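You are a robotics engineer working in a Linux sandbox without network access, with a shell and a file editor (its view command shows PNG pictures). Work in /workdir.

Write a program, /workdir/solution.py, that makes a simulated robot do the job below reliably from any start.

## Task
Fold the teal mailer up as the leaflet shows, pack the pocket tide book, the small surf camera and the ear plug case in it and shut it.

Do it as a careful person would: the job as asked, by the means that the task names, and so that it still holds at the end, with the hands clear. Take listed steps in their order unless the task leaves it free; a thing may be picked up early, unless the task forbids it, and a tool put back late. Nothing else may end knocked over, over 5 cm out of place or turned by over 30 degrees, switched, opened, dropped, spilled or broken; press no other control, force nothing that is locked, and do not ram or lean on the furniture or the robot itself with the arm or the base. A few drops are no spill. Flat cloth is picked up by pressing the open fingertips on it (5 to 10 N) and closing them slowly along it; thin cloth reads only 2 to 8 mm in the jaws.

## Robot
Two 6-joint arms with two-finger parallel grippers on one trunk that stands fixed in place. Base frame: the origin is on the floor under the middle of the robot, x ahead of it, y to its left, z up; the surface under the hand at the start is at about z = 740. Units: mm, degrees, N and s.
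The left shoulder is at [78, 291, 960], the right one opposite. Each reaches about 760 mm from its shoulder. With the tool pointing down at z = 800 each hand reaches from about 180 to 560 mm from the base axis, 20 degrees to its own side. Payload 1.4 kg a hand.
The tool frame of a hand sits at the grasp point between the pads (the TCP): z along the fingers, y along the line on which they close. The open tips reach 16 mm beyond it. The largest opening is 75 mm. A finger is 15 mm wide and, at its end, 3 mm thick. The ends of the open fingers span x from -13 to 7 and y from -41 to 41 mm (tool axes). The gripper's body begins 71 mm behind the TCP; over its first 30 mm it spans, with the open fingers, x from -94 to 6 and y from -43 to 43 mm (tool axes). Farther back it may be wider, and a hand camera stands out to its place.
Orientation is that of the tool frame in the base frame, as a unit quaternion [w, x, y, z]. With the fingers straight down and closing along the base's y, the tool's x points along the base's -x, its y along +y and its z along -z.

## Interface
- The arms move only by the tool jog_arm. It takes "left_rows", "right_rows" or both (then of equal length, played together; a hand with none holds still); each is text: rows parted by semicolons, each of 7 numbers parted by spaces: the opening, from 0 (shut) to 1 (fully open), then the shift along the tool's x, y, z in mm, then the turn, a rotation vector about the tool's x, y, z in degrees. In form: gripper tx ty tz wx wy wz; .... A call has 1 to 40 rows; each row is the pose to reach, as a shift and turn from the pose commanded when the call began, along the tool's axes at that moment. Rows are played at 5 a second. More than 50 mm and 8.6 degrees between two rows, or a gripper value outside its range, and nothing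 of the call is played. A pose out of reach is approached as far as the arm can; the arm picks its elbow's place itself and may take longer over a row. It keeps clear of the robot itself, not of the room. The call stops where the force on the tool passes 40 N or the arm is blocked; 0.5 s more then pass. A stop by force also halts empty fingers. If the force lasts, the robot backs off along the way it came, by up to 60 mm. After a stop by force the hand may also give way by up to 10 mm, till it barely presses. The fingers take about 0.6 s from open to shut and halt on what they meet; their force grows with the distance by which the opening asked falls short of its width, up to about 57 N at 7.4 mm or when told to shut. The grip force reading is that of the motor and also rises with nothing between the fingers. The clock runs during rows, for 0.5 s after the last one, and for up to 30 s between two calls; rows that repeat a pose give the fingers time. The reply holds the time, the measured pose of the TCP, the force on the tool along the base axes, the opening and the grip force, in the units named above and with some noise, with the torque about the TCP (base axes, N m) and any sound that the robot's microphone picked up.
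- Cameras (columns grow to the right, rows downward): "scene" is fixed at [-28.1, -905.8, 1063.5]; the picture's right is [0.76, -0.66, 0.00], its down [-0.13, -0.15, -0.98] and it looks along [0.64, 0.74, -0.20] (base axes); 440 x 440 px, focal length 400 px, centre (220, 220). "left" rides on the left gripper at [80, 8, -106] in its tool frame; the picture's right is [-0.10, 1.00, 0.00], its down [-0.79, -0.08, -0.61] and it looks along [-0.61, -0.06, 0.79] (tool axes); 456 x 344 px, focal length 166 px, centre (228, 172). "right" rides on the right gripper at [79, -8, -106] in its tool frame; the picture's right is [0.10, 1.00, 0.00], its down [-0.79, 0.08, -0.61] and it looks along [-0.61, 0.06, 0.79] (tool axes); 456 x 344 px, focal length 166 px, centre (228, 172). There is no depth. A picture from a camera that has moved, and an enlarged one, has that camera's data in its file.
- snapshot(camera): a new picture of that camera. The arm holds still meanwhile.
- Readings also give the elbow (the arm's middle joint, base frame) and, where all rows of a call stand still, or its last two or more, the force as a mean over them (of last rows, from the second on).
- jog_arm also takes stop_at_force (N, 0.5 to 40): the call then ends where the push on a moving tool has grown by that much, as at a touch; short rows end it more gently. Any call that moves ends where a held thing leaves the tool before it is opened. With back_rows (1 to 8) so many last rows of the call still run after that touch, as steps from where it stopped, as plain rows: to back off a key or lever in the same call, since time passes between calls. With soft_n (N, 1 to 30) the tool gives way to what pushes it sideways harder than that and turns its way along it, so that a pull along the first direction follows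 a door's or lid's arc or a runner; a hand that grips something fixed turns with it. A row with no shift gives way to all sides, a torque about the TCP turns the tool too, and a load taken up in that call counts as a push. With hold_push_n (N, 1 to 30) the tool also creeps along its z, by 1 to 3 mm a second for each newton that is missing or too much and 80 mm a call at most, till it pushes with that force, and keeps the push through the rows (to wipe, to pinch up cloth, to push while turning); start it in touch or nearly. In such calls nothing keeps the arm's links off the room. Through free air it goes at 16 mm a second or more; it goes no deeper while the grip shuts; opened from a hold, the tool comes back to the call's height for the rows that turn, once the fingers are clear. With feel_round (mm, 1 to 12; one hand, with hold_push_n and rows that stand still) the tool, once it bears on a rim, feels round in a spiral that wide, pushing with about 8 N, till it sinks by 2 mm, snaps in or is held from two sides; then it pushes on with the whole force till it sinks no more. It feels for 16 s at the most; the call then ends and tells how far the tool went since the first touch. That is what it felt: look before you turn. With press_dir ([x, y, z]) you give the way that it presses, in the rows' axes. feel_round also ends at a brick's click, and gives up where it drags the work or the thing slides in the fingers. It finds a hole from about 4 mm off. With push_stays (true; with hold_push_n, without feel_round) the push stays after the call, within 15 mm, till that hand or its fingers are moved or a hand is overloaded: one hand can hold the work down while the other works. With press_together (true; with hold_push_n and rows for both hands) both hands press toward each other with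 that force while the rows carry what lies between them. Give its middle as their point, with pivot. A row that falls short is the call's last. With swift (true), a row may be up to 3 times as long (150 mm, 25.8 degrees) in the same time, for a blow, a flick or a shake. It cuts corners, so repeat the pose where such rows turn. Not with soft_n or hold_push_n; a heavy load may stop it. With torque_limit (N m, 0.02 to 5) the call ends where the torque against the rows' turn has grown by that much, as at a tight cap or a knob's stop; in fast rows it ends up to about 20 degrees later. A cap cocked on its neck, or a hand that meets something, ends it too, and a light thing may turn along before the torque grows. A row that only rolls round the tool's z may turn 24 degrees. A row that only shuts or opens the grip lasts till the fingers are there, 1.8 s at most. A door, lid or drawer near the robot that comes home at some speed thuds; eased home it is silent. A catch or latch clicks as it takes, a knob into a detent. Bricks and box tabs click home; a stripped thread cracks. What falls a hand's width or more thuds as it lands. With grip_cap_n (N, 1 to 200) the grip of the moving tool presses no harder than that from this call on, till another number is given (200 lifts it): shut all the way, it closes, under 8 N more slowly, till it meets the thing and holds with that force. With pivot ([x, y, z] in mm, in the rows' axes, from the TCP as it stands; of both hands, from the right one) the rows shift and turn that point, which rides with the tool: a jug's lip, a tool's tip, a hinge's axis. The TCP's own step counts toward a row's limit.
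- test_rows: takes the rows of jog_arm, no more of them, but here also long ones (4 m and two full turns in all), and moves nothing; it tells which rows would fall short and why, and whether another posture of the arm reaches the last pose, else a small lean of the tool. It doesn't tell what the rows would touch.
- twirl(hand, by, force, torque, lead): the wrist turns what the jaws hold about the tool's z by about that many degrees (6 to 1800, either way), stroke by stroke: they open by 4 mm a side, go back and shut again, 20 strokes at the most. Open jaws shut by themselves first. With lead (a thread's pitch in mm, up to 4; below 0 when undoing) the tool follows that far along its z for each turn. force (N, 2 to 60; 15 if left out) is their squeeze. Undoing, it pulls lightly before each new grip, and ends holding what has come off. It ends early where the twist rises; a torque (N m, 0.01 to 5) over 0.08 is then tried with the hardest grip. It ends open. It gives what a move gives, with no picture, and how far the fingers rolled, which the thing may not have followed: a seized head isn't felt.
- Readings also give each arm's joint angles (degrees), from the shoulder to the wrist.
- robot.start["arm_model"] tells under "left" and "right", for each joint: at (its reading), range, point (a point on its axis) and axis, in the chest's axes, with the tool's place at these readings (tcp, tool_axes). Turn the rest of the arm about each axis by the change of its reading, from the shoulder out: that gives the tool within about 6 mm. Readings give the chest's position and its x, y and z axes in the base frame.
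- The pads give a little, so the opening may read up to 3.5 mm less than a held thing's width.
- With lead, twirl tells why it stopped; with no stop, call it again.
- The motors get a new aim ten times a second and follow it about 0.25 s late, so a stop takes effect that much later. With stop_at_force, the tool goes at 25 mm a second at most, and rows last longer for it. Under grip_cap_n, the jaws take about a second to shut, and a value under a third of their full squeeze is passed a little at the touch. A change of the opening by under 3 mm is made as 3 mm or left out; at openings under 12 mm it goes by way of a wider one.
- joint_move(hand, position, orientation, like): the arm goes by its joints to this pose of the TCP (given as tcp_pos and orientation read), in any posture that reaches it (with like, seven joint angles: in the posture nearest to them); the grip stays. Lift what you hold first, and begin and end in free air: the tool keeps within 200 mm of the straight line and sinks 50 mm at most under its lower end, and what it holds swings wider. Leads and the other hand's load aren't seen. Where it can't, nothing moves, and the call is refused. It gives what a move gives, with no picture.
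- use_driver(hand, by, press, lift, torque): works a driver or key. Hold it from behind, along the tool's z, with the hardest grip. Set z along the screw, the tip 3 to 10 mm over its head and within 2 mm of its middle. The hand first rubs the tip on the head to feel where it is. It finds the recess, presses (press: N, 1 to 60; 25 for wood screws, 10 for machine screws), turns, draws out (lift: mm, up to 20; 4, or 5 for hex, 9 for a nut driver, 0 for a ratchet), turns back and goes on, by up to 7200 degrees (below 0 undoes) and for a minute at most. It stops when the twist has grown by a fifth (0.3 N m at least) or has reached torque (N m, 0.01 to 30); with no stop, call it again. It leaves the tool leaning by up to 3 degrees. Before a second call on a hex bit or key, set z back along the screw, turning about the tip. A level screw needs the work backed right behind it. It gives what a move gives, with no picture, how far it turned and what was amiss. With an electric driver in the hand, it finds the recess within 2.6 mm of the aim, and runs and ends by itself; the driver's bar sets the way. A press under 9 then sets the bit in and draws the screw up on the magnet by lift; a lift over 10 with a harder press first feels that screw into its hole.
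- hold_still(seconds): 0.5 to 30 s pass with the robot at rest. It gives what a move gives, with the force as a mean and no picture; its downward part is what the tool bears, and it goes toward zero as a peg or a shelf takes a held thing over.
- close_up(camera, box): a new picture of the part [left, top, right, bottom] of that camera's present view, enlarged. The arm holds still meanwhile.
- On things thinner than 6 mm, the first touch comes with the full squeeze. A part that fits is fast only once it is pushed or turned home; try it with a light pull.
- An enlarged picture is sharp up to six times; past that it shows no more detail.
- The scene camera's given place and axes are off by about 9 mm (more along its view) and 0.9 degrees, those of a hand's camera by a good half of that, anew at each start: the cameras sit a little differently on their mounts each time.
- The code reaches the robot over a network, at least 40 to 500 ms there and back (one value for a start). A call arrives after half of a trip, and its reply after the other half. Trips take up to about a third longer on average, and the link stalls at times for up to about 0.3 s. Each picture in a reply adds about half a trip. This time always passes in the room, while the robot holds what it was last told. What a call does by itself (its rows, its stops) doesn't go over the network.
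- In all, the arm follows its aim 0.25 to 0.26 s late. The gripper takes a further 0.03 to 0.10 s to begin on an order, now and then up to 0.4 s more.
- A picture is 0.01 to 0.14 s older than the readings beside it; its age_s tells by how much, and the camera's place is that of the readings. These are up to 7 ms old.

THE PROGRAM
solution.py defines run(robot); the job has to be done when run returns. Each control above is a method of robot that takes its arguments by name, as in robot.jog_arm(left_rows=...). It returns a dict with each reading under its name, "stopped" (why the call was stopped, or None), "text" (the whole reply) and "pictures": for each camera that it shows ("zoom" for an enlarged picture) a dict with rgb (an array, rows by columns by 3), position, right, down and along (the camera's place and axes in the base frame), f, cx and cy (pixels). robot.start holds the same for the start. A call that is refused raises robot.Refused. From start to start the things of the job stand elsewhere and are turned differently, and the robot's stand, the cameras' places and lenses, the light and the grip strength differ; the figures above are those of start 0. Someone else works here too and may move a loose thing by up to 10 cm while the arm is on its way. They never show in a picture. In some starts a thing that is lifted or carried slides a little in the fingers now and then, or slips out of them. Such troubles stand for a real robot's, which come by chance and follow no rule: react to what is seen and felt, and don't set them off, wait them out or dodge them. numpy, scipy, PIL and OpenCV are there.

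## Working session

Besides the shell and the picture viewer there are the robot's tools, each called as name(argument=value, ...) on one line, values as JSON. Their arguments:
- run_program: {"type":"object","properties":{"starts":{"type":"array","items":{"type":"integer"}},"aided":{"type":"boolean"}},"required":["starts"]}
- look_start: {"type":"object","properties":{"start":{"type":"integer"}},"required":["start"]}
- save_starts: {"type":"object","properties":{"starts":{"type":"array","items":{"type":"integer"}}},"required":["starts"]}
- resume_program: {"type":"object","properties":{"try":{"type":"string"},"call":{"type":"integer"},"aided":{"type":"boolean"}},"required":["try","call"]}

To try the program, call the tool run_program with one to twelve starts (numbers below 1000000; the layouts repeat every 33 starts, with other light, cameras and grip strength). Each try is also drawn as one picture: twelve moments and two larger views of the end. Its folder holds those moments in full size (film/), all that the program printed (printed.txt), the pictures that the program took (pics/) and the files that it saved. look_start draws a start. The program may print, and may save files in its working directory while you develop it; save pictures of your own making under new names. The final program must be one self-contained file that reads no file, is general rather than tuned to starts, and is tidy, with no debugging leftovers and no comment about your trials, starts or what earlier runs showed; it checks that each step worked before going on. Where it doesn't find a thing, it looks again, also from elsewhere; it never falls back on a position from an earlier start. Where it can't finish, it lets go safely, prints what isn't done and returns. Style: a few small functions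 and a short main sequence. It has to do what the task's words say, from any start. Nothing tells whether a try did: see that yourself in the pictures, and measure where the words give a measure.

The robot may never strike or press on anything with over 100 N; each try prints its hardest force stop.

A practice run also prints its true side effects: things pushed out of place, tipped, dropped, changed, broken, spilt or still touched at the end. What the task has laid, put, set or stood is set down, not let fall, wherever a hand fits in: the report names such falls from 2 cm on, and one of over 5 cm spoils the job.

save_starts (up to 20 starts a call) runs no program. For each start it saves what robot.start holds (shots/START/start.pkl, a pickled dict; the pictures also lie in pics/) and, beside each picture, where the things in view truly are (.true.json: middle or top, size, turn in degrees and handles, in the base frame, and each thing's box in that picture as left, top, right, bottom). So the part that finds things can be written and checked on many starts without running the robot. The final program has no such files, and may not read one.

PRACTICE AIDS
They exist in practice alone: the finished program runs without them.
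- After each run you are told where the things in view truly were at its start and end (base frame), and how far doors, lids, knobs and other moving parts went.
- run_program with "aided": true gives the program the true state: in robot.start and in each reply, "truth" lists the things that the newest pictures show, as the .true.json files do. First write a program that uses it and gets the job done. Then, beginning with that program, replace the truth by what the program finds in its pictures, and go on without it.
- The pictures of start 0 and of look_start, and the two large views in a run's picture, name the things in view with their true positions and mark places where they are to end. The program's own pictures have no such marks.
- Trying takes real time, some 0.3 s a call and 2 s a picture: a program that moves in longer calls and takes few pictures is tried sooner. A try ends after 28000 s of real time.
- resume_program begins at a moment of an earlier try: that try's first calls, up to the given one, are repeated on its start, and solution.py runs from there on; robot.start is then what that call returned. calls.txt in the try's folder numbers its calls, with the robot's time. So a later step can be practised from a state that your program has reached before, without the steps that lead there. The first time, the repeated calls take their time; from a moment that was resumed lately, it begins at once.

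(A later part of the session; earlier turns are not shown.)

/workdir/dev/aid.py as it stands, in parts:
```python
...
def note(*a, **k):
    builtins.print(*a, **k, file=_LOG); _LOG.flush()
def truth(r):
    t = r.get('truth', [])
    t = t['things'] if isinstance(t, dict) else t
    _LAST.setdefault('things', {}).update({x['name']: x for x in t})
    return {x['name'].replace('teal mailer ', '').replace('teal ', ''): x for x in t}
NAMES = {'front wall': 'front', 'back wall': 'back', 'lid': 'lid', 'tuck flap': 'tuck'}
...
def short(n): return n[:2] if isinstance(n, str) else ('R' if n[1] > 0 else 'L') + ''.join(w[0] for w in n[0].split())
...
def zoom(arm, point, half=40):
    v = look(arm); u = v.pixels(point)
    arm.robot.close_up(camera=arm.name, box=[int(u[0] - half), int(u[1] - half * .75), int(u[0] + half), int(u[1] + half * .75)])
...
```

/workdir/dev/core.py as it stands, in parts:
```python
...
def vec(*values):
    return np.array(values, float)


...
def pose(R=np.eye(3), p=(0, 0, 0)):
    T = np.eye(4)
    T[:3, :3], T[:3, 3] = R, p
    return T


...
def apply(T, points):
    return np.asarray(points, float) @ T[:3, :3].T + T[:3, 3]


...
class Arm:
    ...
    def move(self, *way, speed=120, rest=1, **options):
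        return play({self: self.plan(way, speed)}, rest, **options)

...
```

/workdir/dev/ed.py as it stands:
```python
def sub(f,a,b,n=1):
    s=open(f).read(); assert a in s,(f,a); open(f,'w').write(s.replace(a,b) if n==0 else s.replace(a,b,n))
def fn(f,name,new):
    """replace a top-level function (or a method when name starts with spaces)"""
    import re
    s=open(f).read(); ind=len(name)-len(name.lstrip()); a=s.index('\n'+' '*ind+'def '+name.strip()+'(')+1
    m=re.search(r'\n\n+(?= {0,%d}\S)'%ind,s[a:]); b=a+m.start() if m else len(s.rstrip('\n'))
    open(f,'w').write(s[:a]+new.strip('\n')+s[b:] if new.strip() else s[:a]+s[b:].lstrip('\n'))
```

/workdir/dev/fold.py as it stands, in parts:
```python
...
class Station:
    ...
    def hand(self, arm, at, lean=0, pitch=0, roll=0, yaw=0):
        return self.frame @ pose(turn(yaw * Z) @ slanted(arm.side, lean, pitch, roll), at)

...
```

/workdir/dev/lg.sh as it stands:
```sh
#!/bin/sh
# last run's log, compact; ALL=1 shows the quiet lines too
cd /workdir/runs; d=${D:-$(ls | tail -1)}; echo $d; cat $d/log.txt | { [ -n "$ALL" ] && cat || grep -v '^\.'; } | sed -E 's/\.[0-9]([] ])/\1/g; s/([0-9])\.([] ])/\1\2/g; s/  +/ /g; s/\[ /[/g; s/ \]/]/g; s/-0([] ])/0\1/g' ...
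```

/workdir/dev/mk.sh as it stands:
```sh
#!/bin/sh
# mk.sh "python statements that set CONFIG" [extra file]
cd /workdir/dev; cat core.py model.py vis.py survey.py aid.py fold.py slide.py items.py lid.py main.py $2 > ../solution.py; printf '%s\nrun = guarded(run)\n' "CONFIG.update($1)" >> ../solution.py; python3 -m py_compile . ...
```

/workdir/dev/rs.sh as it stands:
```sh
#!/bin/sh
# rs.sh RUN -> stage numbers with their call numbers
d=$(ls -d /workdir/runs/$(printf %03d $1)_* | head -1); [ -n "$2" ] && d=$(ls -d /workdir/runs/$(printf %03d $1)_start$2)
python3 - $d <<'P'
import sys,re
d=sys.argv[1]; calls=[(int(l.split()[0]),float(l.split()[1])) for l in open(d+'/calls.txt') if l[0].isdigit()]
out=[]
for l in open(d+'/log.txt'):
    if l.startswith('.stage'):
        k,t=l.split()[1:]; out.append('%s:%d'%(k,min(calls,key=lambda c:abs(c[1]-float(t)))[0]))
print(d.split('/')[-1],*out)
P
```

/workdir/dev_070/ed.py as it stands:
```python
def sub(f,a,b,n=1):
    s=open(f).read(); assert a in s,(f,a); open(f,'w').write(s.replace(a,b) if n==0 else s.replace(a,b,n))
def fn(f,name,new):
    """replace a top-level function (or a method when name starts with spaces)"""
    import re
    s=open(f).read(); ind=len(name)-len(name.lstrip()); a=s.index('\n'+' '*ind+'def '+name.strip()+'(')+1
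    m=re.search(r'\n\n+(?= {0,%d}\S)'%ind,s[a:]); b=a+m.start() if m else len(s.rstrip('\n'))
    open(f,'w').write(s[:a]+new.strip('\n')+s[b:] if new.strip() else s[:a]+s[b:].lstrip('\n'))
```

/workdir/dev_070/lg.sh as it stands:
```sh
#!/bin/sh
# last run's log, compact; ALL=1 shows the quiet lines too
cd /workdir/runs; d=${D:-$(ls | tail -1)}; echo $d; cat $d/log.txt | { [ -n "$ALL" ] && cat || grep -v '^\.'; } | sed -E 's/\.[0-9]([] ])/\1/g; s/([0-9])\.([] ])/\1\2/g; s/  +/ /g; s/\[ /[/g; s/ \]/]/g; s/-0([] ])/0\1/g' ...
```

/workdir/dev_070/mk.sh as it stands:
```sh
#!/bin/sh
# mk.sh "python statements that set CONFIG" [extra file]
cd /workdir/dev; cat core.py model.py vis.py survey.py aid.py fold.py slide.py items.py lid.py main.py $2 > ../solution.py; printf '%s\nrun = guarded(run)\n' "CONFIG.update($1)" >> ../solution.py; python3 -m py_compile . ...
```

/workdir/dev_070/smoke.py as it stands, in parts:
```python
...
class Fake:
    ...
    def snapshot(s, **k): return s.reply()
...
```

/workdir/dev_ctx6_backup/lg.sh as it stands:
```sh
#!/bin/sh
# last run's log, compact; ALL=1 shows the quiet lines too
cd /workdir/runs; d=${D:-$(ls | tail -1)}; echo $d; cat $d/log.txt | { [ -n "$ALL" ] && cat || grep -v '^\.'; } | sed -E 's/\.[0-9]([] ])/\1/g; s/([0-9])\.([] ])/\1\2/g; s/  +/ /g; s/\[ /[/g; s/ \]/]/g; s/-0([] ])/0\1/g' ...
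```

run_program(starts=[0,14,22,7], aided=true)

```text
start 0: the program ran to its end; ended at 1440 s after 848 calls; force stops 2, the hardest at 42 N; side effects: lost mailer on the floor; picture: runs/079_start0/film.png
truly, at the start (base frame, mm): teal mailer middle [510.0, -36.0, 741.0], turned 142.0 degrees; pocket tide book middle [487.0, 432.0, 748.0], turned -22.0 degrees; teal mailer inside top [507.0, -39.0, 743.0], turned 142.0 degrees; small surf camera middle [601.0, -334.0, 752.0], turned -12.0 degrees; ear plug case middle [439.0, 225.0, 749.0], turned 54.0 degrees; teal mailer right lid wing middle [324.0, -106.0, 741.0], turned to 0.0 degrees (shut 90.0, open 0.0); teal mailer right back ear middle [370.0, -34.0, 741.0], turned to 0.0 degrees (shut 90.0, open 0.0); teal mailer lid middle [405.0, -169.0, 741.0], turned to -0.0 degrees (shut 90.0, open 0.0); teal mailer back wall middle [457.0, -103.0, 741.0], turned to -0.0 degrees (shut 90.0, open 0.0); teal mailer tuck flap middle [356.0, -233.0, 741.0], turned to -0.0 degrees (shut 90.0, open 0.0); teal mailer right outer wall middle [413.0, 40.0, 741.0], turned to -0.0 degrees (shut 90.0, open 0.0); teal mailer right wall top middle [386.0, 61.0, 741.0], turned to -0.0 degrees (shut 90.0, open 0.0); teal mailer right inner wall middle [359.0, 82.0, 741.0], turned to 0.0 degrees (shut 90.0, open 0.0); teal mailer left lid wing middle [486.0, -233.0, 741.0], turned to 0.0 degrees (shut 90.0, open 0.0); teal mailer left back ear middle [546.0, -171.0, 741.0], turned to 0.0 degrees (shut 90.0, open 0.0); teal mailer right front ear middle [474.0, 99.0, 741.0], turned to -0.0 degrees (shut 90.0, open 0.0)
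truly, at the end (base frame, mm): pocket tide book middle [414.0, 562.0, 748.0], turned 6.0 degrees; small surf camera middle [405.0, -345.0, 752.0], turned 90.0 degrees; ear plug case middle [512.0, 555.0, 749.0], turned 64.0 degrees
truly, parts that move: teal mailer right lid wing turns from 90 (shut) to 0 (open) degrees: 0 at the start, -11.4 to 1.2 on the way, -11.4 at the end; teal mailer right back ear turns from 90 (shut) to 0 (open) degrees: 0 at the start, -30.6 to 144.5 on the way, 85.1 at the end; teal mailer lid turns from 90 (shut) to 0 (open) degrees: -0 at the start, -12.3 to 12.1 on the way, -10.3 at the end; teal mailer back wall turns from 90 (shut) to 0 (open) degrees: -0 at the start, -0 to 147.7 on the way, 81.3 at the end; teal mailer tuck flap turns from 90 (shut) to 0 (open) degrees: -0 at the start, -0.1 to 3.8 on the way, 0.4 at the end; teal mailer right outer wall turns from 90 (shut) to 0 (open) degrees: -0 at the start, -2.3 to 90.4 on the way, 21 at the end; teal mailer right wall top turns from 90 (shut) to 0 (open) degrees: -0 at the start, -0 to 101.2 on the way, 54.3 at the end; teal mailer right inner wall turns from 90 (shut) to 0 (open) degrees: 0 at the start, -0.1 to 12.9 on the way, 1.3 at the end
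Not done: packing the book, and the steps after it.

start 14: the program ran to its end; ended at 1446 s after 820 calls; force stops 1, the hardest at 40 N; side effects: none; picture: runs/079_start14/film.png
truly, at the start (base frame, mm): teal mailer middle [392.0, 20.0, 741.0], turned -118.0 degrees; pocket tide book middle [580.0, 266.0, 748.0], turned -95.0 degrees; teal mailer inside top [395.0, 19.0, 743.0], turned -118.0 degrees; small surf camera middle [382.0, -236.0, 752.0], turned 124.0 degrees; ear plug case middle [463.0, 360.0, 749.0], turned -7.0 degrees; teal mailer right outer wall middle [335.0, -88.0, 741.0], turned to -0.0 degrees (shut 90.0, open 0.0); teal mailer right wall top middle [319.0, -119.0, 741.0], turned to 0.0 degrees (shut 90.0, open 0.0); teal mailer right inner wall middle [303.0, -149.0, 741.0], turned to 0.0 degrees (shut 90.0, open 0.0); teal mailer right front ear middle [266.0, -39.0, 741.0], turned to -0.0 degrees (shut 90.0, open 0.0); teal mailer right back ear middle [415.0, -117.0, 741.0], turned to 0.0 degrees (shut 90.0, open 0.0); teal mailer front wall middle [316.0, 60.0, 741.0], turned to 0.0 degrees (shut 90.0, open 0.0); teal mailer back wall middle [468.0, -19.0, 741.0], turned to -0.0 degrees (shut 90.0, open 0.0); teal mailer right lid wing middle [494.0, -149.0, 741.0], turned to 0.0 degrees (shut 90.0, open 0.0); teal mailer lid middle [542.0, -58.0, 741.0], turned to -0.0 degrees (shut 90.0, open 0.0); teal mailer left front ear middle [369.0, 158.0, 741.0], turned to -0.0 degrees (shut 90.0, open 0.0); teal mailer left outer wall middle [449.0, 129.0, 741.0], turned to -0.0 degrees (shut 90.0, open 0.0)
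truly, at the end (base frame, mm): teal mailer middle [452.0, 95.0, 741.0], turned -89.0 degrees; teal mailer inside top [456.0, 95.0, 743.0], turned -89.0 degrees; small surf camera middle [423.0, 120.0, 755.0], turned 90.0 degrees; teal mailer left wall top middle [451.0, 183.0, 805.0], turned to 85.6 degrees (shut 90.0, open 0.0); teal mailer left front ear middle [421.0, 182.0, 772.0], turned to 89.5 degrees (shut 90.0, open 0.0); teal mailer left outer wall middle [451.0, 186.0, 773.0], turned to 89.6 degrees (shut 90.0, open 0.0); teal mailer left inner wall middle [451.0, 179.0, 774.0], turned to 93.7 degrees (shut 90.0, open 0.0); teal mailer left back ear middle [481.0, 183.0, 771.0], turned to 89.5 degrees (shut 90.0, open 0.0); teal mailer front wall middle [398.0, 94.0, 773.0], turned to 89.3 degrees (shut 90.0, open 0.0); teal mailer tuck flap middle [401.0, 94.0, 772.0], turned to 88.1 degrees (shut 90.0, open 0.0); teal mailer lid middle [453.0, 95.0, 802.0], turned to 91.5 degrees (shut 90.0, open 0.0); teal mailer back wall middle [506.0, 96.0, 773.0], turned to 91.0 degrees (shut 90.0, open 0.0)
truly, parts that move: teal mailer right outer wall turns from 90 (shut) to 0 (open) degrees: -0 at the start, -0 to 90.4 on the way, 89.6 at the end; teal mailer right wall top turns from 90 (shut) to 0 (open) degrees: 0 at the start, 0 to 99.5 on the way, 89.7 at the end; teal mailer right inner wall turns from 90 (shut) to 0 (open) degrees: 0 at the start, -0.2 to 109.8 on the way, 89.7 at the end; teal mailer right front ear turns from 90 (shut) to 0 (open) degrees: -0 at the start, -27.9 to 152 on the way, 89.5 at the end; teal mailer right back ear turns from 90 (shut) to 0 (open) degrees: 0 at the start, -32.9 to 144.9 on the way, 89.5 at the end; teal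 mailer front wall turns from 90 (shut) to 0 (open) degrees: 0 at the start, 0 to 146.5 on the way, 89.3 at the end; teal mailer back wall turns from 90 (shut) to 0 (open) degrees: -0 at the start, -0 to 148.2 on the way, 91 at the end; teal mailer right lid wing turns from 90 (shut) to 0 (open) degrees: 0 at the start, -0.2 to 150.7 on the way, 89.9 at the end

start 22: the program ran to its end; ended at 695 s after 417 calls; force stops 4, the hardest at 40 N; side effects: none; picture: runs/079_start22/film.png
truly, at the start (base frame, mm): teal mailer middle [420.0, 56.0, 741.0], turned -75.0 degrees; pocket tide book middle [670.0, 356.0, 748.0], turned 61.0 degrees; teal mailer inside top [424.0, 57.0, 743.0], turned -75.0 degrees; small surf camera middle [629.0, -203.0, 752.0], turned -35.0 degrees; ear plug case middle [448.0, 497.0, 749.0], turned 91.0 degrees; teal mailer right front ear middle [367.0, -73.0, 741.0], turned to -0.0 degrees (shut 90.0, open 0.0); teal mailer front wall middle [338.0, 34.0, 741.0], turned to -0.0 degrees (shut 90.0, open 0.0); teal mailer left inner wall middle [371.0, 241.0, 741.0], turned to 0.0 degrees (shut 90.0, open 0.0); teal mailer left wall top middle [380.0, 208.0, 741.0], turned to 0.0 degrees (shut 90.0, open 0.0); teal mailer left front ear middle [310.0, 142.0, 741.0], turned to -0.0 degrees (shut 90.0, open 0.0); teal mailer left outer wall middle [389.0, 175.0, 741.0], turned to -0.0 degrees (shut 90.0, open 0.0); teal mailer right outer wall middle [451.0, -62.0, 741.0], turned to -0.0 degrees (shut 90.0, open 0.0); teal mailer right wall top middle [460.0, -96.0, 741.0], turned to 0.0 degrees (shut 90.0, open 0.0); teal mailer right inner wall middle [469.0, -129.0, 741.0], turned to 0.0 degrees (shut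 90.0, open 0.0); teal mailer left back ear middle [473.0, 185.0, 741.0], turned to 0.0 degrees (shut 90.0, open 0.0); teal mailer right back ear middle [530.0, -30.0, 741.0], turned to 0.0 degrees (shut 90.0, open 0.0)
truly, at the end (base frame, mm): teal mailer middle [491.0, 202.0, 741.0], turned 4.0 degrees; pocket tide book middle [499.0, 564.0, 748.0], turned 1.0 degrees; teal mailer inside top [491.0, 206.0, 743.0], turned 4.0 degrees; small surf camera middle [421.0, -326.0, 752.0], turned 90.0 degrees; ear plug case middle [404.0, 560.0, 749.0], turned 64.0 degrees; teal mailer left lid wing middle [383.0, 284.0, 852.0], turned to -0.6 degrees (shut 90.0, open 0.0); teal mailer tuck flap middle [484.0, 313.0, 929.0], turned to 0.6 degrees (shut 90.0, open 0.0); teal mailer lid middle [485.0, 290.0, 852.0], turned to -0.6 degrees (shut 90.0, open 0.0); teal mailer left back ear middle [376.0, 262.0, 769.0], turned to -10.0 degrees (shut 90.0, open 0.0); teal mailer left inner wall middle [300.0, 190.0, 741.0], turned to -0.2 degrees (shut 90.0, open 0.0); teal mailer left wall top middle [334.0, 192.0, 742.0], turned to -0.2 degrees (shut 90.0, open 0.0); teal mailer back wall middle [487.0, 265.0, 772.0], turned to 73.2 degrees (shut 90.0, open 0.0); teal mailer left outer wall middle [369.0, 194.0, 742.0], turned to 0.1 degrees (shut 90.0, open 0.0); teal mailer right lid wing middle [588.0, 296.0, 852.0], turned to 0.0 degrees (shut 90.0, open 0.0); teal mailer left front ear middle [384.0, 132.0, 770.0], turned to -0.8 degrees (shut 90.0, open 0.0); teal mailer front wall middle [495.0, 139.0, 771.0], turned to 72.5 degrees (shut 90.0, open 0.0)
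truly, parts that move: teal mailer right front ear turns from 90 (shut) to 0 (open) degrees: -0 at the start, -0.9 to 0.3 on the way, -0.8 at the end; teal mailer front wall turns from 90 (shut) to 0 (open) degrees: -0 at the start, -0 to 127.1 on the way, 72.5 at the end; teal mailer left inner wall turns from 90 (shut) to 0 (open) degrees: 0 at the start, -0.2 to 0 on the way, -0.2 at the end; teal mailer left wall top turns from 90 (shut) to 0 (open) degrees: 0 at the start, -0.2 to 0.2 on the way, -0.2 at the end; teal mailer left front ear turns from 90 (shut) to 0 (open) degrees: -0 at the start, -0.9 to 0.5 on the way, -0.8 at the end; teal mailer left outer wall turns from 90 (shut) to 0 (open) degrees: -0 at the start, -0 to 0.7 on the way, 0.1 at the end; teal mailer right outer wall turns from 90 (shut) to 0 (open) degrees: -0 at the start, -0.1 to 0.2 on the way, 0 at the end; teal mailer right wall top turns from 90 (shut) to 0 (open) degrees: 0 at the start, 0 to 0.6 on the way, 0.2 at the end
Not done: raising the front wall, and the steps after it.

start 7: the program ran to its end; ended at 676 s after 399 calls; force stops 4, the hardest at 40 N; side effects: none; picture: runs/079_start7/film.png
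truly, at the start (base frame, mm): teal mailer middle [384.0, -16.0, 741.0], turned -21.0 degrees; pocket tide book middle [490.0, 318.0, 748.0], turned -153.0 degrees; teal mailer inside top [386.0, -12.0, 743.0], turned -21.0 degrees; small surf camera middle [338.0, -390.0, 752.0], turned -108.0 degrees; ear plug case middle [346.0, 307.0, 749.0], turned -91.0 degrees; teal mailer left lid wing middle [348.0, 179.0, 741.0], turned to 0.0 degrees (shut 90.0, open 0.0); teal mailer front wall middle [354.0, -96.0, 741.0], turned to 0.0 degrees (shut 90.0, open 0.0); teal mailer right front ear middle [459.0, -134.0, 741.0], turned to -0.0 degrees (shut 90.0, open 0.0); teal mailer tuck flap middle [473.0, 217.0, 741.0], turned to -0.0 degrees (shut 90.0, open 0.0)
truly, at the end (base frame, mm): teal mailer middle [392.0, 170.0, 742.0], turned -16.0 degrees; pocket tide book middle [441.0, 571.0, 748.0], turned -178.0 degrees; teal mailer inside top [393.0, 173.0, 743.0], turned -16.0 degrees; small surf camera middle [338.0, -390.0, 752.0], turned -108.0 degrees; ear plug case middle [343.0, 569.0, 749.0], turned -91.0 degrees; teal mailer left lid wing middle [319.0, 290.0, 849.0], turned to 0.0 degrees (shut 90.0, open 0.0); teal mailer tuck flap middle [426.0, 291.0, 924.0], turned to 0.3 degrees (shut 90.0, open 0.0); teal mailer lid middle [418.0, 262.0, 849.0], turned to -1.0 degrees (shut 90.0, open 0.0); teal mailer left back ear middle [304.0, 266.0, 768.0], turned to -12.4 degrees (shut 90.0, open 0.0); teal mailer back wall middle [409.0, 232.0, 771.0], turned to 69.1 degrees (shut 90.0, open 0.0); teal mailer left wall top middle [240.0, 212.0, 742.0], turned to 0.0 degrees (shut 90.0, open 0.0); teal mailer left inner wall middle [207.0, 221.0, 742.0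], turned to -0.0 degrees (shut 90.0, open 0.0); teal mailer left outer wall middle [274.0, 202.0, 741.0], turned to -0.0 degrees (shut 90.0, open 0.0); teal mailer right lid wing middle [517.0, 235.0, 849.0], turned to -0.6 degrees (shut 90.0, open 0.0); teal mailer left front ear middle [262.0, 118.0, 742.0], turned to 0.1 degrees (shut 90.0, open 0.0); teal mailer right back ear middle [517.0, 207.0, 768.0], turned to -12.5 degrees (shut 90.0, open 0.0)
truly, parts that move: teal mailer left lid wing turns from 90 (shut) to 0 (open) degrees: 0 at the start, 0 to 0 on the way, 0 at the end; teal mailer front wall turns from 90 (shut) to 0 (open) degrees: 0 at the start, -0.1 to 0.3 on the way, 0.1 at the end; teal mailer right front ear turns from 90 (shut) to 0 (open) degrees: -0 at the start, -0 to 0.1 on the way, 0.1 at the end; teal mailer tuck flap turns from 90 (shut) to 0 (open) degrees: -0 at the start, -0.1 to 3.7 on the way, 0.3 at the end; teal mailer left back ear turns from 90 (shut) to 0 (open) degrees: 0 at the start, -34.1 to 0 on the way, -12.4 at the end; teal mailer lid turns from 90 (shut) to 0 (open) degrees: -0 at the start, -5.1 to 11.9 on the way, -1 at the end; teal mailer left inner wall turns from 90 (shut) to 0 (open) degrees: -0 at the start, -0 to -0 on the way, -0 at the end; teal mailer left wall top turns from 90 (shut) to 0 (open) degrees: -0 at the start, -0 to 0.1 on the way, 0 at the end
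Not done: raising the front wall, and the steps after it.
```

```bash
cd /workdir/dev; python3 sm.py 79; for s in 0 7 22; do ./rs.sh 79 $s; done
```

```text
079_start0 -> folding the right inner wall t1132 | l3..6 r3..4 | 
  TROUBLE raise_front stopped in row 6 (right hand):  40 N (the readings are from after the stop); the commanded pose is now the measured
  AGAIN raising the front wall | see (475 60 11) err(-3 -0 0) fr36/35 ba74/74
  TROUBLE roll_inner the tabs of a side wall did not click
  ?see (238 309 -98) err(68 -314 -57) Lo89/93 Lt74/5 Li93/85 ba85/45 after folding the left outer wa
  TROUBLE roll_inner stopped in row 7 (left hand):  42 N (the readings are from after the stop); the commanded pose is now the measured o
  ?see (249 318 -97) err(-90 -431 -51) Ro0/31 Rt0/1 Ri0/1 ba81/94 after folding the left inner wa
  TROUBLE roll_inner the left hand cannot reach [-1 10 890]
  ?see (246 317 -98) err(-91 -516 -57) Ro0/89 Rt0/-21 Ri0/6 ba81/94 after folding the left inner wa
  TROUBLE pack the left hand cannot reach [41 -43 782]
  ?see (91 791 99) err(-63 -1086 58) after folding the right inner w
  TROUBLE pack the left hand cannot reach [67 -106 782]
  ?see (91 791 99) err(-63 -1086 58) after folding the right inner w
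  TROUBLE pack the left hand cannot reach [67 -106 782]
  ?see (91 791 99) err(-63 -1086 58) after folding the right inner w
  TROUBLE pack the left hand cannot reach [67 -106 782]
  ?see (91 791 99) err(-63 -1086 58) after folding the right inner w
  TROUBLE pack the left hand cannot reach [67 -106 782]
  ?see (91 791 99) err(-63 -1086 58) after folding the right inner w
079_start14 -> shutting the lid t1446 | l3..4 r3..7 | [-2 -37 11] -178 0 ; [26 25 12] -58 0 ; [-29 25 15] 89 0
  TROUBLE raise_front stopped in row 5 (right hand):  40 N (the readings are from after the stop); the commanded pose is now the measured
  TROUBLE raise_front right hand out of reach: row 8 (row 8: the arm would meet the other arm; short by 4 mm and 0 degrees)
  TROUBLE move right hand out of reach: row 1 (row 1: the arm would meet the other arm; short by 12 mm and 0 degrees)
  TROUBLE move right hand out of reach: row 1 (row 1: the arm would meet the other arm; short by 21 mm and 1 degrees)
  ?see (438 84 -91) err(-0 0 -1) Lo90/90 Lt84/34 Li95/86 ba88/88 after folding the left outer wa
  ?see (441 88 -91) err(-2 1 0) Ro90/89 Rt90/46 Ri90/49 ba88/90 after folding the left inner wa
  AGAIN folding the lid's right wing | see (449 89 -91) err(1 -1 -1) li-1/-3 tu36/38 Rw88/87
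  AGAIN folding the lid's right wing | see (449 87 -91) err(1 -0 -0) li-1/-2 tu36/38 Rw89/88
  ?see (453 82 -90) err(1 2 -1) li92/106 tu88/89 after folding the lid's right w
079_start22 -> raising the back wall t387 | l6..8 r0..4 | 
  ?item err [10 9] 2 after setting the case aside t1
  TROUBLE raise_front stopped in row 4 (right hand):  40 N (the readings are from after the stop); the commanded pose is now the measured
  TROUBLE raise_front right hand out of reach: row 8 (row 8: the arm would meet the other arm; short by 9 mm and 1 degrees)
  TROUBLE raise_front stopped in row 14 (left hand):  40 N (the readings are from after the stop); the commanded pose is now the measured
  TROUBLE raise_front stopped in row 14 (left hand):  40 N (the readings are from after the stop); the commanded pose is now the measured
  TROUBLE raise_front stopped in row 14 (left hand):  40 N (the readings are from after the stop); the commanded pose is now the measured
079_start7 -> raising the back wall t366 | l1..6 r2..5 | 
  TROUBLE raise_front right hand out of reach: row 8 (row 8: the arm would meet the other arm; short by 4 mm and 0 degrees)
  TROUBLE raise_front stopped in row 5 (right hand):  40 N (the readings are from after the stop); the commanded pose is now the measured
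  TROUBLE raise_front stopped in row 6 (right hand):  40 N (the readings are from after the stop); the commanded pose is now the measured
  TROUBLE raise_front stopped in row 5 (right hand):  40 N (the readings are from after the stop); the commanded pose is now the measured
  TROUBLE raise_front stopped in row 5 (right hand):  40 N (the readings are from after the stop); the commanded pose is now the measured
079_start0 1:102 2:118 3:134 4:150 5:228 6:261 7:354 8:372 9:417 10:460 11:488 12:518 13:568 14:617
079_start7 1:102 2:102 3:118 4:134 5:190 6:223
079_start22 1:102 2:118 3:134 4:153 5:208 6:241
```

```bash
cd /workdir/dev
cat > st.sh <<'E'
#!/bin/sh
# st.sh RUNDIR stage [n] -> log lines of a stage
D=$1 ALL=1 W=${W:-170} ./lg.sh 100000 | awk -v s=$2 '/^.stage/{on=($2==s)} on' | head -${3:-40} | tail -${4:-1000}
E
chmod +x st.sh; ./st.sh 079_start7 6 42
```

```text
.stage 6 366.4
.t372 l[302 246 994] e[0 0 0] F[2 0 0] w0
.t374 l[300 65 992] e[0 -1 -3] F[-1 2 -2] w0
.t378 r[432 -51 800] e[-1 0 0] F[-3 0 0] w0
.t379 r[433 -51 769] e[0 0 0] F[1 0 1] w50
.t381 r[430 -50 763] e[-3 0 3] F[-2 -2 8] w50
 touch right -3 2.9
.t383 l[379 111 931] e[-1 0 0] F[3 -2 0] w0
.t386 l[381 161 932] e[0 0 1] F[1 -1 0] w0 ba79
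 fr0 ba78 []
.t389 r[434 -3 768] e[0 3 4] F[-4 -2 2] w50 M(413 106 2 t0)
.t391 l[379 122 928] e[-1 0 -2] F[-3 4 -2] w0
.t392 l[379 75 929] e[0 0 -2] F[-4 5 -2] w0
.t393 r[435 -1 768] e[0 5 5] F[-2 -1 0] w50
.t396 l[369 87 801] e[-1 2 -2] F[-2 1 1] w0
.t397 l[370 94 751] e[0 3 -2] F[2 -1 0] w0
.t400 l[366 92 745] e[-4 2 1] F[-2 4 20] w0
 touch left -14 4.2
.t402 r[431 34 815] e[0 0 0] F[0 -1 0] w30 |right hand out of reach, approached as far as the arm can: row 8 (row 8: the arm would meet the other arm; short by 4 mm and 0
TROUBLE raise_front right hand out of reach, approached as far as the arm can: row 8 (row 8: the arm would meet the other arm; short by 4 mm and 0 degrees)
AGAIN raising the front wall
.t404 r[436 37 819] e[5 3 4] F[-3 -1 1] w44
.t405 r[441 30 830] e[4 2 3] F[0 1 -2] w44
.t407 r[444 10 892] e[4 2 5] F[-2 1 -3] w44
.t410 r[445 -2 971] e[1 2 6] F[1 1 -1] w44
.t413 r[271 -379 975] e[1 1 0] F[2 -1 0] w44
.t414 l[366 93 745] e[0 0 0] F[-3 1 24] w0
.t415 l[366 92 747] e[4 0 -9] F[5 -1 11] w0
.t417 l[336 101 779] e[-20 10 -34] F[2 0 -2] w0
.t419 l[313 104 828] e[-18 4 -30] F[0 1 -3] w0
.t422 l[270 381 969] e[0 1 -5] F[1 0 -2] w0 M(393 158 -14 t0) ba75 Rbe-13 Lbe-12
.t426 l[354 111 1009] e[-1 0 1] F[-3 2 -2] w0
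.t429 l[274 383 974] e[4 3 0] F[3 -1 1] w0
.t433 r[354 42 1013] e[0 4 5] F[-3 -4 -3] w44
.t437 r[268 -380 974] e[-1 0 0] F[3 0 1] w44
 see (387 146 -15) err(4 1 -1) fr0/0 ba75/74
.t443 l[331 342 994] e[0 2 0] F[1 1 1] w0
.t445 l[282 166 992] e[0 0 -2] F[-2 2 -2] w0
.t448 r[385 21 807] e[4 3 7] F[1 0 1] w44
.t450 r[378 18 768] e[-2 0 -1] F[-1 0 2] w50
.t452 r[376 18 763] e[-4 0 2] F[-4 -3 8] w50
 touch right -3 2.2
```

```bash
cd /workdir/dev; W=150 ./st.sh 079_start22 6 400 | grep -B7 'TROUBLE raise_front stopped' | head -44 | cut -c1-150; echo; W=150 ./st.sh 079_start14 6 400 | grep -B5 'TROUBLE raise_front stopped' | head -8
```

```text
.t399 r[480 -98 768] e[-1 0 -1] F[0 0 2] w50
.t401 r[477 -98 761] e[-3 -1 1] F[-3 -1 7] w50
 touch right -3 0.7
.t404 l[446 79 929] e[0 0 0] F[5 -3 1] w0
.t406 l[453 129 928] e[0 0 0] F[3 -2 1] w0 ba76
 fr0 ba76 []
.t408 r[484 -88 764] e[0 0 0] F[3 0 0] w50 |stopped in row 4 (right hand): the force on the tool passed its limit at 40 N (the readings are from after
TROUBLE raise_front stopped in row 4 (right hand): the force on the tool passed its limit at 40 N (the readings are from after the stop); the commande
--
.t522 l[416 115 751] e[-3 -2 -2] F[0 -1 1] w0
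.t525 l[413 114 746] e[-6 -3 2] F[-2 1 20] w0
 touch left -14 5.3
.t528 r[417 -77 816] e[7 0 6] F[0 0 2] w44 H[-2 1 18]
.t531 r[437 -8 763] e[-1 0 -2] F[-4 -1 1] w30 H[-1 1 19]
.t534 r[459 34 801] e[1 -3 -1] F[-5 -6 0] w31 H[-2 1 19] fr85
.t537 r[471 61 787] e[0 0 0] F[2 0 1] w30 M(469 103 -17 t0) fr127 |stopped in row 14 (left hand): the force on the tool passed its limit at 40 N (the 
TROUBLE raise_front stopped in row 14 (left hand): the force on the tool passed its limit at 40 N (the readings are from after the stop); the commande
--
.t582 l[423 150 752] e[-4 1 -1] F[-2 -1 2] w0
.t585 l[420 147 746] e[-7 -1 2] F[0 2 20] w0
 touch left -14 5.1
.t588 r[451 -45 812] e[2 0 2] F[-3 0 0] w44 H[-1 1 20]
.t591 r[467 28 768] e[0 1 1] F[-4 -2 3] w30 H[0 1 19]
.t594 r[480 86 814] e[2 10 11] F[-4 -3 1] w30 H[0 1 20] fr103
.t597 r[486 106 797] e[0 0 0] F[2 0 2] w30 M(480 138 -10 t0) fr126 |stopped in row 14 (left hand): the force on the tool passed its limit at 40 N (the
TROUBLE raise_front stopped in row 14 (left hand): the force on the tool passed its limit at 40 N (the readings are from after the stop); the commande
--
.t641 l[434 187 751] e[-1 1 -2] F[0 0 2] w0
.t644 l[431 184 746] e[-4 -1 2] F[-3 2 21] w0
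 touch left -14 5.0
.t647 r[480 -4 807] e[-2 0 -2] F[-5 -1 0] w44 H[-2 2 21]
.t650 r[491 70 766] e[0 0 0] F[-4 -3 2] w30 H[-2 2 20]
.t653 r[493 132 813] e[-1 11 10] F[-6 -4 1] w30 H[-2 1 20] fr104
.t656 r[496 145 792] e[0 0 0] F[4 0 2] w30 M(488 176 -3 t0) fr125 |stopped in row 14 (left hand): the force on the tool passed its limit at 40 N (the 
TROUBLE raise_front stopped in row 14 (left hand): the force on the tool passed its limit at 40 N (the readings are from after the stop); the commande

 touch right -3 3.2
.t369 l[373 118 931] e[0 0 0] F[3 -2 1] w0
.t372 l[375 169 931] e[0 0 0] F[2 -2 1] w0 ba79
 fr0 ba78 []
.t373 r[424 -39 766] e[0 0 0] F[3 0 0] w50 |stopped in row 5 (right hand): the force on the tool passed its limit at 40 N (the readings are from after
TROUBLE raise_front stopped in row 5 (right hand): the force on the tool passed its limit at 40 N (the readings are from after the stop); the commande
```

```bash
cd /workdir/dev; D=079_start0 ./lg.sh 200 | grep -v 'touch\|spot\|located' | sed -n '22,38p' | cut -c1-120;  W=170 ./st.sh 079_start0 12 400 | sed -n '9,36p'
```

```text
OK raising the back wall t402
 fr0 ba77 []
TROUBLE raise_front stopped in row 6 (right hand): the force on the tool passed its limit at 40 N (the readings are from
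AGAIN raising the front wall
 see (477 39 6) err(-2 3 -0) fr0/-1 ba78/79
 fr0 ba72 []
 see (475 60 11) err(-3 0 0) fr36/35 ba74/74
AGAIN raising the front wall
 see (476 61 12) err(-3 -1 -0) fr86/85 ba74/74
OK raising the front wall t592
 see (431 93 -90) err(-1 -3 -0) fr86/84 ba75/74
OK turning the mailer t630
 see (435 92 -92) err(1 -3 0) Lfe94/93 Lbe84/85 fr84/82 ba87/87
OK folding the left ears t733
 see (435 92 -92) err(3 -4 0) Rfe89/89 Rbe86/85 fr86/84 ba88/87
OK folding the right ears t834
 see (436 92 -91) err(1 -3 -1) Ro0/32 ba87/86
.t970 l[430 178 851] e[-2 -1 0] F[2 1 -2] w0 H[-2 -3 19] Lbe90 Lo90 Lt7 Li6
.t974 l[458 162 803] e[-9 -5 -7] F[-1 1 3] w66 H[-2 -3 20] Lt68 Li11
.t975 l[458 163 784] e[-9 0 -9] F[0 0 4] w66 H[-2 -3 20] Lt92 Li15
.t978 r[426 77 841] e[0 -1 -2] F[-2 -1 -3] w0 Lt93
.t980 r[364 -97 891] e[1 0 1] F[5 2 0] w0 Li12
.t982 l[463 157 786] e[-5 -3 -5] F[-2 1 2] w54 M(440 92 -91 t0) Lt97 Li20
.t984 l[463 163 765] e[-6 0 -6] F[3 -1 1] w40 M(438 89 -92 t0) Li47
.t986 l[465 167 762] e[-4 -3 -3] F[0 -1 4] w22 M(439 84 -93 t0) Lfe89 Lt88 Li77
.t988 l[470 171 764] e[0 -4 2] F[-1 -1 4] w8 M(444 82 -92 t1) Lt67 Li113
.t989 l[470 171 764] e[0 -4 2] F[-1 -1 5] w8
.t993 l[463 173 752] e[-6 -3 -1] F[-7 1 27] w8
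.t995 l[472 172 763] e[2 -4 7] F[-3 0 4] w8
.t997 l[472 172 764] e[2 -3 2] F[0 -1 -1] w8 M(444 84 -93 t1)
.t999 l[472 173 764] e[2 -3 2] F[0 0 -1] w8
.t1002 l[466 173 752] e[-3 -2 -1] F[-6 0 27] w8 M(447 83 -93 t1)
.t1004 l[475 172 763] e[5 -3 7] F[-2 0 4] w8
.t1007 l[473 174 765] e[3 -2 3] F[1 0 -2] w8 M(445 85 -93 t1)
.t1008 l[473 174 765] e[3 -2 3] F[0 0 -1] w8
.t1012 l[467 174 752] e[-2 -1 -1] F[-5 0 25] w8 M(447 85 -93 t0) Lt68 Li112
.t1014 l[475 173 763] e[5 -2 7] F[-1 1 3] w8
TROUBLE roll_inner the tabs of a side wall did not click
AGAIN folding the left inner wall
.t1016 l[467 177 757] e[-8 3 -5] F[1 -2 0] w22 M(446 93 -91 t0) li0 Lt73 Li94
.t1017 l[446 183 755] e[-12 5 -11] F[2 -1 -2] w22 M(434 97 -87 t0) Lt76
.t1018 l[413 190 804] e[-14 6 -11] F[3 -1 -1] w22 M(401 114 -87 t15) Li93
.t1020 l[392 195 871] e[-9 5 -9] F[1 0 -2] w23 M(371 123 -93 t20) Lt74
.t1023 l[268 381 969] e[-1 1 -5] F[1 -2 -2] w23 M(236 305 -98 t39)
.t1024 r[358 -100 892] e[-3 -1 1] F[2 2 0] w0
```

```bash
cd /workdir/dev; W=170 ./st.sh 079_start14 12 400 | sed -n '9,24p'; for s in 8 9; do W=170 ./st.sh 079_start0 $s 400 | grep -o ' \(fr\|ba\|[LR][fb]e\)-\?[0-9]*\b\| M([^)]*)' | tr -d '\n'; echo; done
```

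```text
.t898 l[428 179 852] e[-1 -2 1] F[3 1 -1] w0 H[0 -2 19] M(434 103 -89 t0) Lbe90 Lo90 Lt4 Li4
.t901 l[453 162 803] e[-12 -7 -7] F[-1 0 3] w66 H[-1 -2 18] Lt64 Li11
.t903 l[455 166 782] e[-10 1 -10] F[1 1 3] w66 H[0 -2 19] Lt95
.t905 r[426 79 841] e[0 0 -3] F[-1 1 -2] w0
.t907 r[363 -97 891] e[0 0 1] F[4 3 0] w0
.t909 l[462 159 785] e[-5 -3 -6] F[-2 0 2] w54 M(434 105 -89 t0) Lt99 Li17
.t911 l[462 163 766] e[-5 -2 -5] F[0 -1 3] w42 M(433 103 -89 t0) Li42
.t912 l[464 168 763] e[-3 -5 -2] F[0 -1 3] w22 M(435 97 -90 t0) Lt91 Li72
.t914 l[469 170 765] e[1 -7 3] F[-1 -2 5] w8 M(439 92 -90 t2) Lt72 Li108
.t916 l[469 170 764] e[1 -7 2] F[-1 -2 3] w9
.t919 l[466 173 751] e[-1 -5 -2] F[-2 -2 22] w9 M(440 94 -91 t1) ba88 Lt84 Li96 |heard: click, click
.t922 l[469 173 756] e[1 -5 0] F[1 0 -1] w9 M(437 96 -91 t1)
.t923 l[469 171 756] e[0 -1 0] F[0 0 2] w30 li-1
.t925 l[469 171 837] e[0 -1 1] F[-1 0 -2] w30
.t927 r[270 -378 970] e[0 1 -4] F[0 0 -2] w0
.t930 l[382 131 1007] e[1 2 0] F[-3 1 -1] w30
 Lfe-12 Lfe96 fr77 Lfe157 Lfe94 M(437 89 -92 t0) fr93 fr86 ba86 Lbe95 ba75 Lfe96 Lbe142 fr84 Lfe94 Lbe84 ba92 ba87 Lfe94 Lbe84 fr84 ba87
 fr88 Rfe82 fr78 Rfe149 Rfe151 Rfe89 fr92 fr86 Rbe83 ba70 Rbe144 Rbe86 ba92 ba88 Rfe89 Rbe86 fr86 ba88
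```

```bash
cd /workdir/dev
python3 - <<'E'
from ed import *
fn('aid.py','angles','''
def angles(robot, *names, tag='', cams=('scene',)):
    s = {}
    for cam in cams:
        T = truth(robot.snapshot(camera=cam)); s.update({short(NAMES[n]): T[n]['now'] for n in NAMES if n in T})
    note(tag, ' '.join('%s%.1f' % (n, v) for n, v in s.items() if n in names))
''')
E
cat > e30.py <<'E'
def lock_wall(arm, station):
    def jaws(inner, opening, z, force, lean=0):
        T = station.hand(arm, (30, arm.side * inner, z), lean, 45) @ pose(p=arm.side * opening / 2 * Y)
        return T, opening, -force * Z
    def A(tag): angles(arm.robot, 'fr', 'ba', 'Lo', 'Lt', 'Li', 'Lfe', 'Lbe', tag=tag, cams=('scene', 'left', 'right'))
    A('rolled')
    arm.move(jaws(44, 62, 60, 3, 10), jaws(45, 54, 52, 3), speed=40)
    arm.move(jaws(47, 50, 40, 3), jaws(54, 42, 32, 3), speed=30)
    arm.move(jaws(63, 32, 28, 2), jaws(72, 21, 26, 1), speed=20)
    A('near')
    arm.bearing = vec(4, 0, -80)
    arm.move(jaws(87.4, 0, 22, 0), speed=20, rest=5, grip_cap_n=200)
    A('shut')
    arm.move(jaws(87.4, 0, 22, 0), rest=2, grip_cap_n=7)
    r = arm.move(jaws(87.4, 0, 15, 8), jaws(87.4, 0, 14, 23), speed=18, rest=4, may_stop=True)
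    A('press %s' % ('click' in r['text']))
    zoom(arm.other, apply(station.frame, (0, 85, 40)), 70)
    raise SystemExit
E
./mk.sh 'resume=("079_start0",12)' e30.py
```

```text
(no output)
```

resume_program(try="079_start0", call=518, aided=true)

```text
start 0: the program ran to its end; ended at 994 s after 33 calls; force stops 1, the hardest at 40 N; side effects: lost mailer left side is still touched; lost mailer left inner is still touched; lost mailer left roll is still touched; picture: runs/080_start0/film.png
truly, at the start (base frame, mm): teal mailer middle [510.0, -36.0, 741.0], turned 142.0 degrees; pocket tide book middle [487.0, 432.0, 748.0], turned -22.0 degrees; teal mailer inside top [507.0, -39.0, 743.0], turned 142.0 degrees; small surf camera middle [601.0, -334.0, 752.0], turned -12.0 degrees; ear plug case middle [439.0, 225.0, 749.0], turned 54.0 degrees; teal mailer right lid wing middle [324.0, -106.0, 741.0], turned to 0.0 degrees (shut 90.0, open 0.0); teal mailer right back ear middle [370.0, -34.0, 741.0], turned to 0.0 degrees (shut 90.0, open 0.0); teal mailer lid middle [405.0, -169.0, 741.0], turned to -0.0 degrees (shut 90.0, open 0.0); teal mailer back wall middle [457.0, -103.0, 741.0], turned to -0.0 degrees (shut 90.0, open 0.0); teal mailer tuck flap middle [356.0, -233.0, 741.0], turned to -0.0 degrees (shut 90.0, open 0.0); teal mailer right outer wall middle [413.0, 40.0, 741.0], turned to -0.0 degrees (shut 90.0, open 0.0); teal mailer right wall top middle [386.0, 61.0, 741.0], turned to -0.0 degrees (shut 90.0, open 0.0); teal mailer right inner wall middle [359.0, 82.0, 741.0], turned to 0.0 degrees (shut 90.0, open 0.0); teal mailer left lid wing middle [486.0, -233.0, 741.0], turned to 0.0 degrees (shut 90.0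, open 0.0); teal mailer left back ear middle [546.0, -171.0, 741.0], turned to 0.0 degrees (shut 90.0, open 0.0); teal mailer right front ear middle [474.0, 99.0, 741.0], turned to -0.0 degrees (shut 90.0, open 0.0)
truly, at the end (base frame, mm): teal mailer middle [445.0, 82.0, 743.0], turned -93.0 degrees; pocket tide book middle [409.0, 554.0, 748.0], turned 1.0 degrees; teal mailer inside top [449.0, 82.0, 744.0], turned -93.0 degrees; small surf camera middle [405.0, -345.0, 752.0], turned 90.0 degrees; ear plug case middle [512.0, 555.0, 749.0], turned 64.0 degrees; teal mailer left back ear middle [481.0, 168.0, 772.0], turned to 89.5 degrees (shut 90.0, open 0.0); teal mailer left outer wall middle [450.0, 173.0, 773.0], turned to 89.6 degrees (shut 90.0, open 0.0); teal mailer left inner wall middle [449.0, 166.0, 774.0], turned to 90.2 degrees (shut 90.0, open 0.0); teal mailer left wall top middle [449.0, 170.0, 804.0], turned to 90.2 degrees (shut 90.0, open 0.0); teal mailer left front ear middle [418.0, 171.0, 772.0], turned to 89.5 degrees (shut 90.0, open 0.0); teal mailer back wall middle [500.0, 79.0, 774.0], turned to 87.9 degrees (shut 90.0, open 0.0); teal mailer left lid wing middle [509.0, 183.0, 857.0], turned to 0.1 degrees (shut 90.0, open 0.0); teal mailer front wall middle [390.0, 85.0, 774.0], turned to 87.9 degrees (shut 90.0, open 0.0); teal mailer right inner wall middle [436.0, -91.0, 802.0], turned to 0.3 degrees (shut 90.0, open 0.0); teal mailer lid middle [504.0, 80.0, 858.0], turned to -0.5 degrees (shut 90.0, open 0.0); teal mailer right wall top middle [438.0, -63.0, 782.0], turned to 0.2 degrees (shut 90.0, open 0.0)
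truly, parts that move: teal mailer right lid wing turns from 90 (shut) to 0 (open) degrees: 0 at the start, 0 to 1.2 on the way, 1.1 at the end; teal mailer right back ear turns from 90 (shut) to 0 (open) degrees: 0 at the start, -30.6 to 144.5 on the way, 85.5 at the end; teal mailer lid turns from 90 (shut) to 0 (open) degrees: -0 at the start, -3 to 12.1 on the way, -0.5 at the end; teal mailer back wall turns from 90 (shut) to 0 (open) degrees: -0 at the start, -0 to 147.7 on the way, 87.9 at the end; teal mailer tuck flap turns from 90 (shut) to 0 (open) degrees: -0 at the start, -0.1 to 3.8 on the way, 0.5 at the end; teal mailer right outer wall turns from 90 (shut) to 0 (open) degrees: -0 at the start, -0 to 84.8 on the way, 33.9 at the end; teal mailer right wall top turns from 90 (shut) to 0 (open) degrees: -0 at the start, -0 to 7.7 on the way, 0.2 at the end; teal mailer right inner wall turns from 90 (shut) to 0 (open) degrees: 0 at the start, -0.1 to 7 on the way, 0.3 at the end
```

```bash
cd /workdir/dev; ALL=1 ./lg.sh 22; ls ../runs/080_start0/pics | tail -3
```

```text
080_start0
.t953 r[365 -99 895] e[3 0 5] F[0 -1 1] w0
.t955 r[427 77 784] e[0 0 0] F[-2 -3 3] w0
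.t956 r[424 77 753] e[-2 -1 0] F[1 0 2] w0
.t959 r[423 74 746] e[-4 -3 2] F[-2 -1 20] w0
 touch right -14 4.1
.t962 l[435 351 823] e[0 -1 1] F[0 -1 1] w30 H[-2 -1 20]
.t964 l[434 284 778] e[0 0 0] F[6 3 -3] w0 H[-2 -2 18]
.t968 l[430 178 852] e[-1 -2 0] F[2 2 -1] w0 H[-1 -2 20] Lbe90 Lo90 Lt7 Li6
.t971 l[458 163 803] e[-9 -5 -7] F[0 2 1] w66 H[-2 -3 20] Lbe92 Lt68 Li11
.t973 l[458 163 783] e[-9 0 -9] F[0 1 4] w66 H[-2 -1 20] Lbe90 Lt92 Li15
.t976 r[426 77 841] e[0 0 -3] F[-3 -3 -2] w0 Lt93
.t977 r[362 -97 891] e[0 0 1] F[5 4 -1] w0 Li12
rolled fr85 ba84 Lfe94 Lbe89 Lo90 Lt94 Li12.2
.t981 l[462 159 784] e[-7 -1 -7] F[-3 2 4] w54 M(440 95 -91 t0) Lt97 Li21
.t982 l[464 163 767] e[-4 0 -5] F[0 -1 3] w42 M(440 90 -92 t0) Li44
.t984 l[467 168 765] e[-2 -3 0] F[-2 1 4] w22 M(440 85 -93 t0) Lfe89 Lt92 Li71
near fr86 ba85 Lfe89 Lo89 Lt92 Li71.0
.t987 l[471 169 766] e[1 -7 4] F[0 -1 5] w8 M(444 79 -93 t1) Lt71 Li110
shut fr85 ba85 Lfe89 Lbe89 Lo89 Lt70 Li109.5
.t989 l[472 169 766] e[2 -6 4] F[0 -2 4] w9
.t993 l[465 172 747] e[-4 -4 -6] F[-3 -1 23] w9 M(445 82 -93 t1) fr88 ba88 li0 Lt90 Li90 |heard: click, click
press True fr87 ba87 Lfe89 Lbe89 Lo89 Lt90 Li90.2
608_right.png
609_zoom.json
609_zoom.png
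```

```bash
cd /workdir/runs; ls 079_start0 | grep -v '^v[0-9]\|^stage'; grep -n -B1 -A3 'grip_cap' 079_start0/calls.txt | sed -n '1,8p' | cut -c1-250; grep -h 't98[6-9]\|t99[0-9]' 079_start0/log.txt | cut -c1-150 | head -5
```

```text
calls.txt
data.pkl
film
film.png
log.txt
pics
printed.txt
solution.py
things.pkl
.t986 l[465.6 167.9 762.9] e[-4.2 -3.5 -3.1] F[-0. -1.  4.] w22 M(439 84 -93 t0) Lfe89 Lt88 Li77
.t988 l[470.8 171.8 764. ] e[ 0.9 -4.6  2. ] F[-1. -1.  4.] w8 M(444 82 -92 t1) Lt67 Li113
.t989 l[470.8 171.9 764. ] e[ 0.9 -4.5  2. ] F[-1. -1.  5.] w8
.t993 l[463.8 173.2 752.9] e[-6.1 -3.1 -1.1] F[-7.  1. 27.] w8
.t995 l[472.  172.  763.5] e[ 2.1 -4.3  7.5] F[-3. -0.  4.] w8
```

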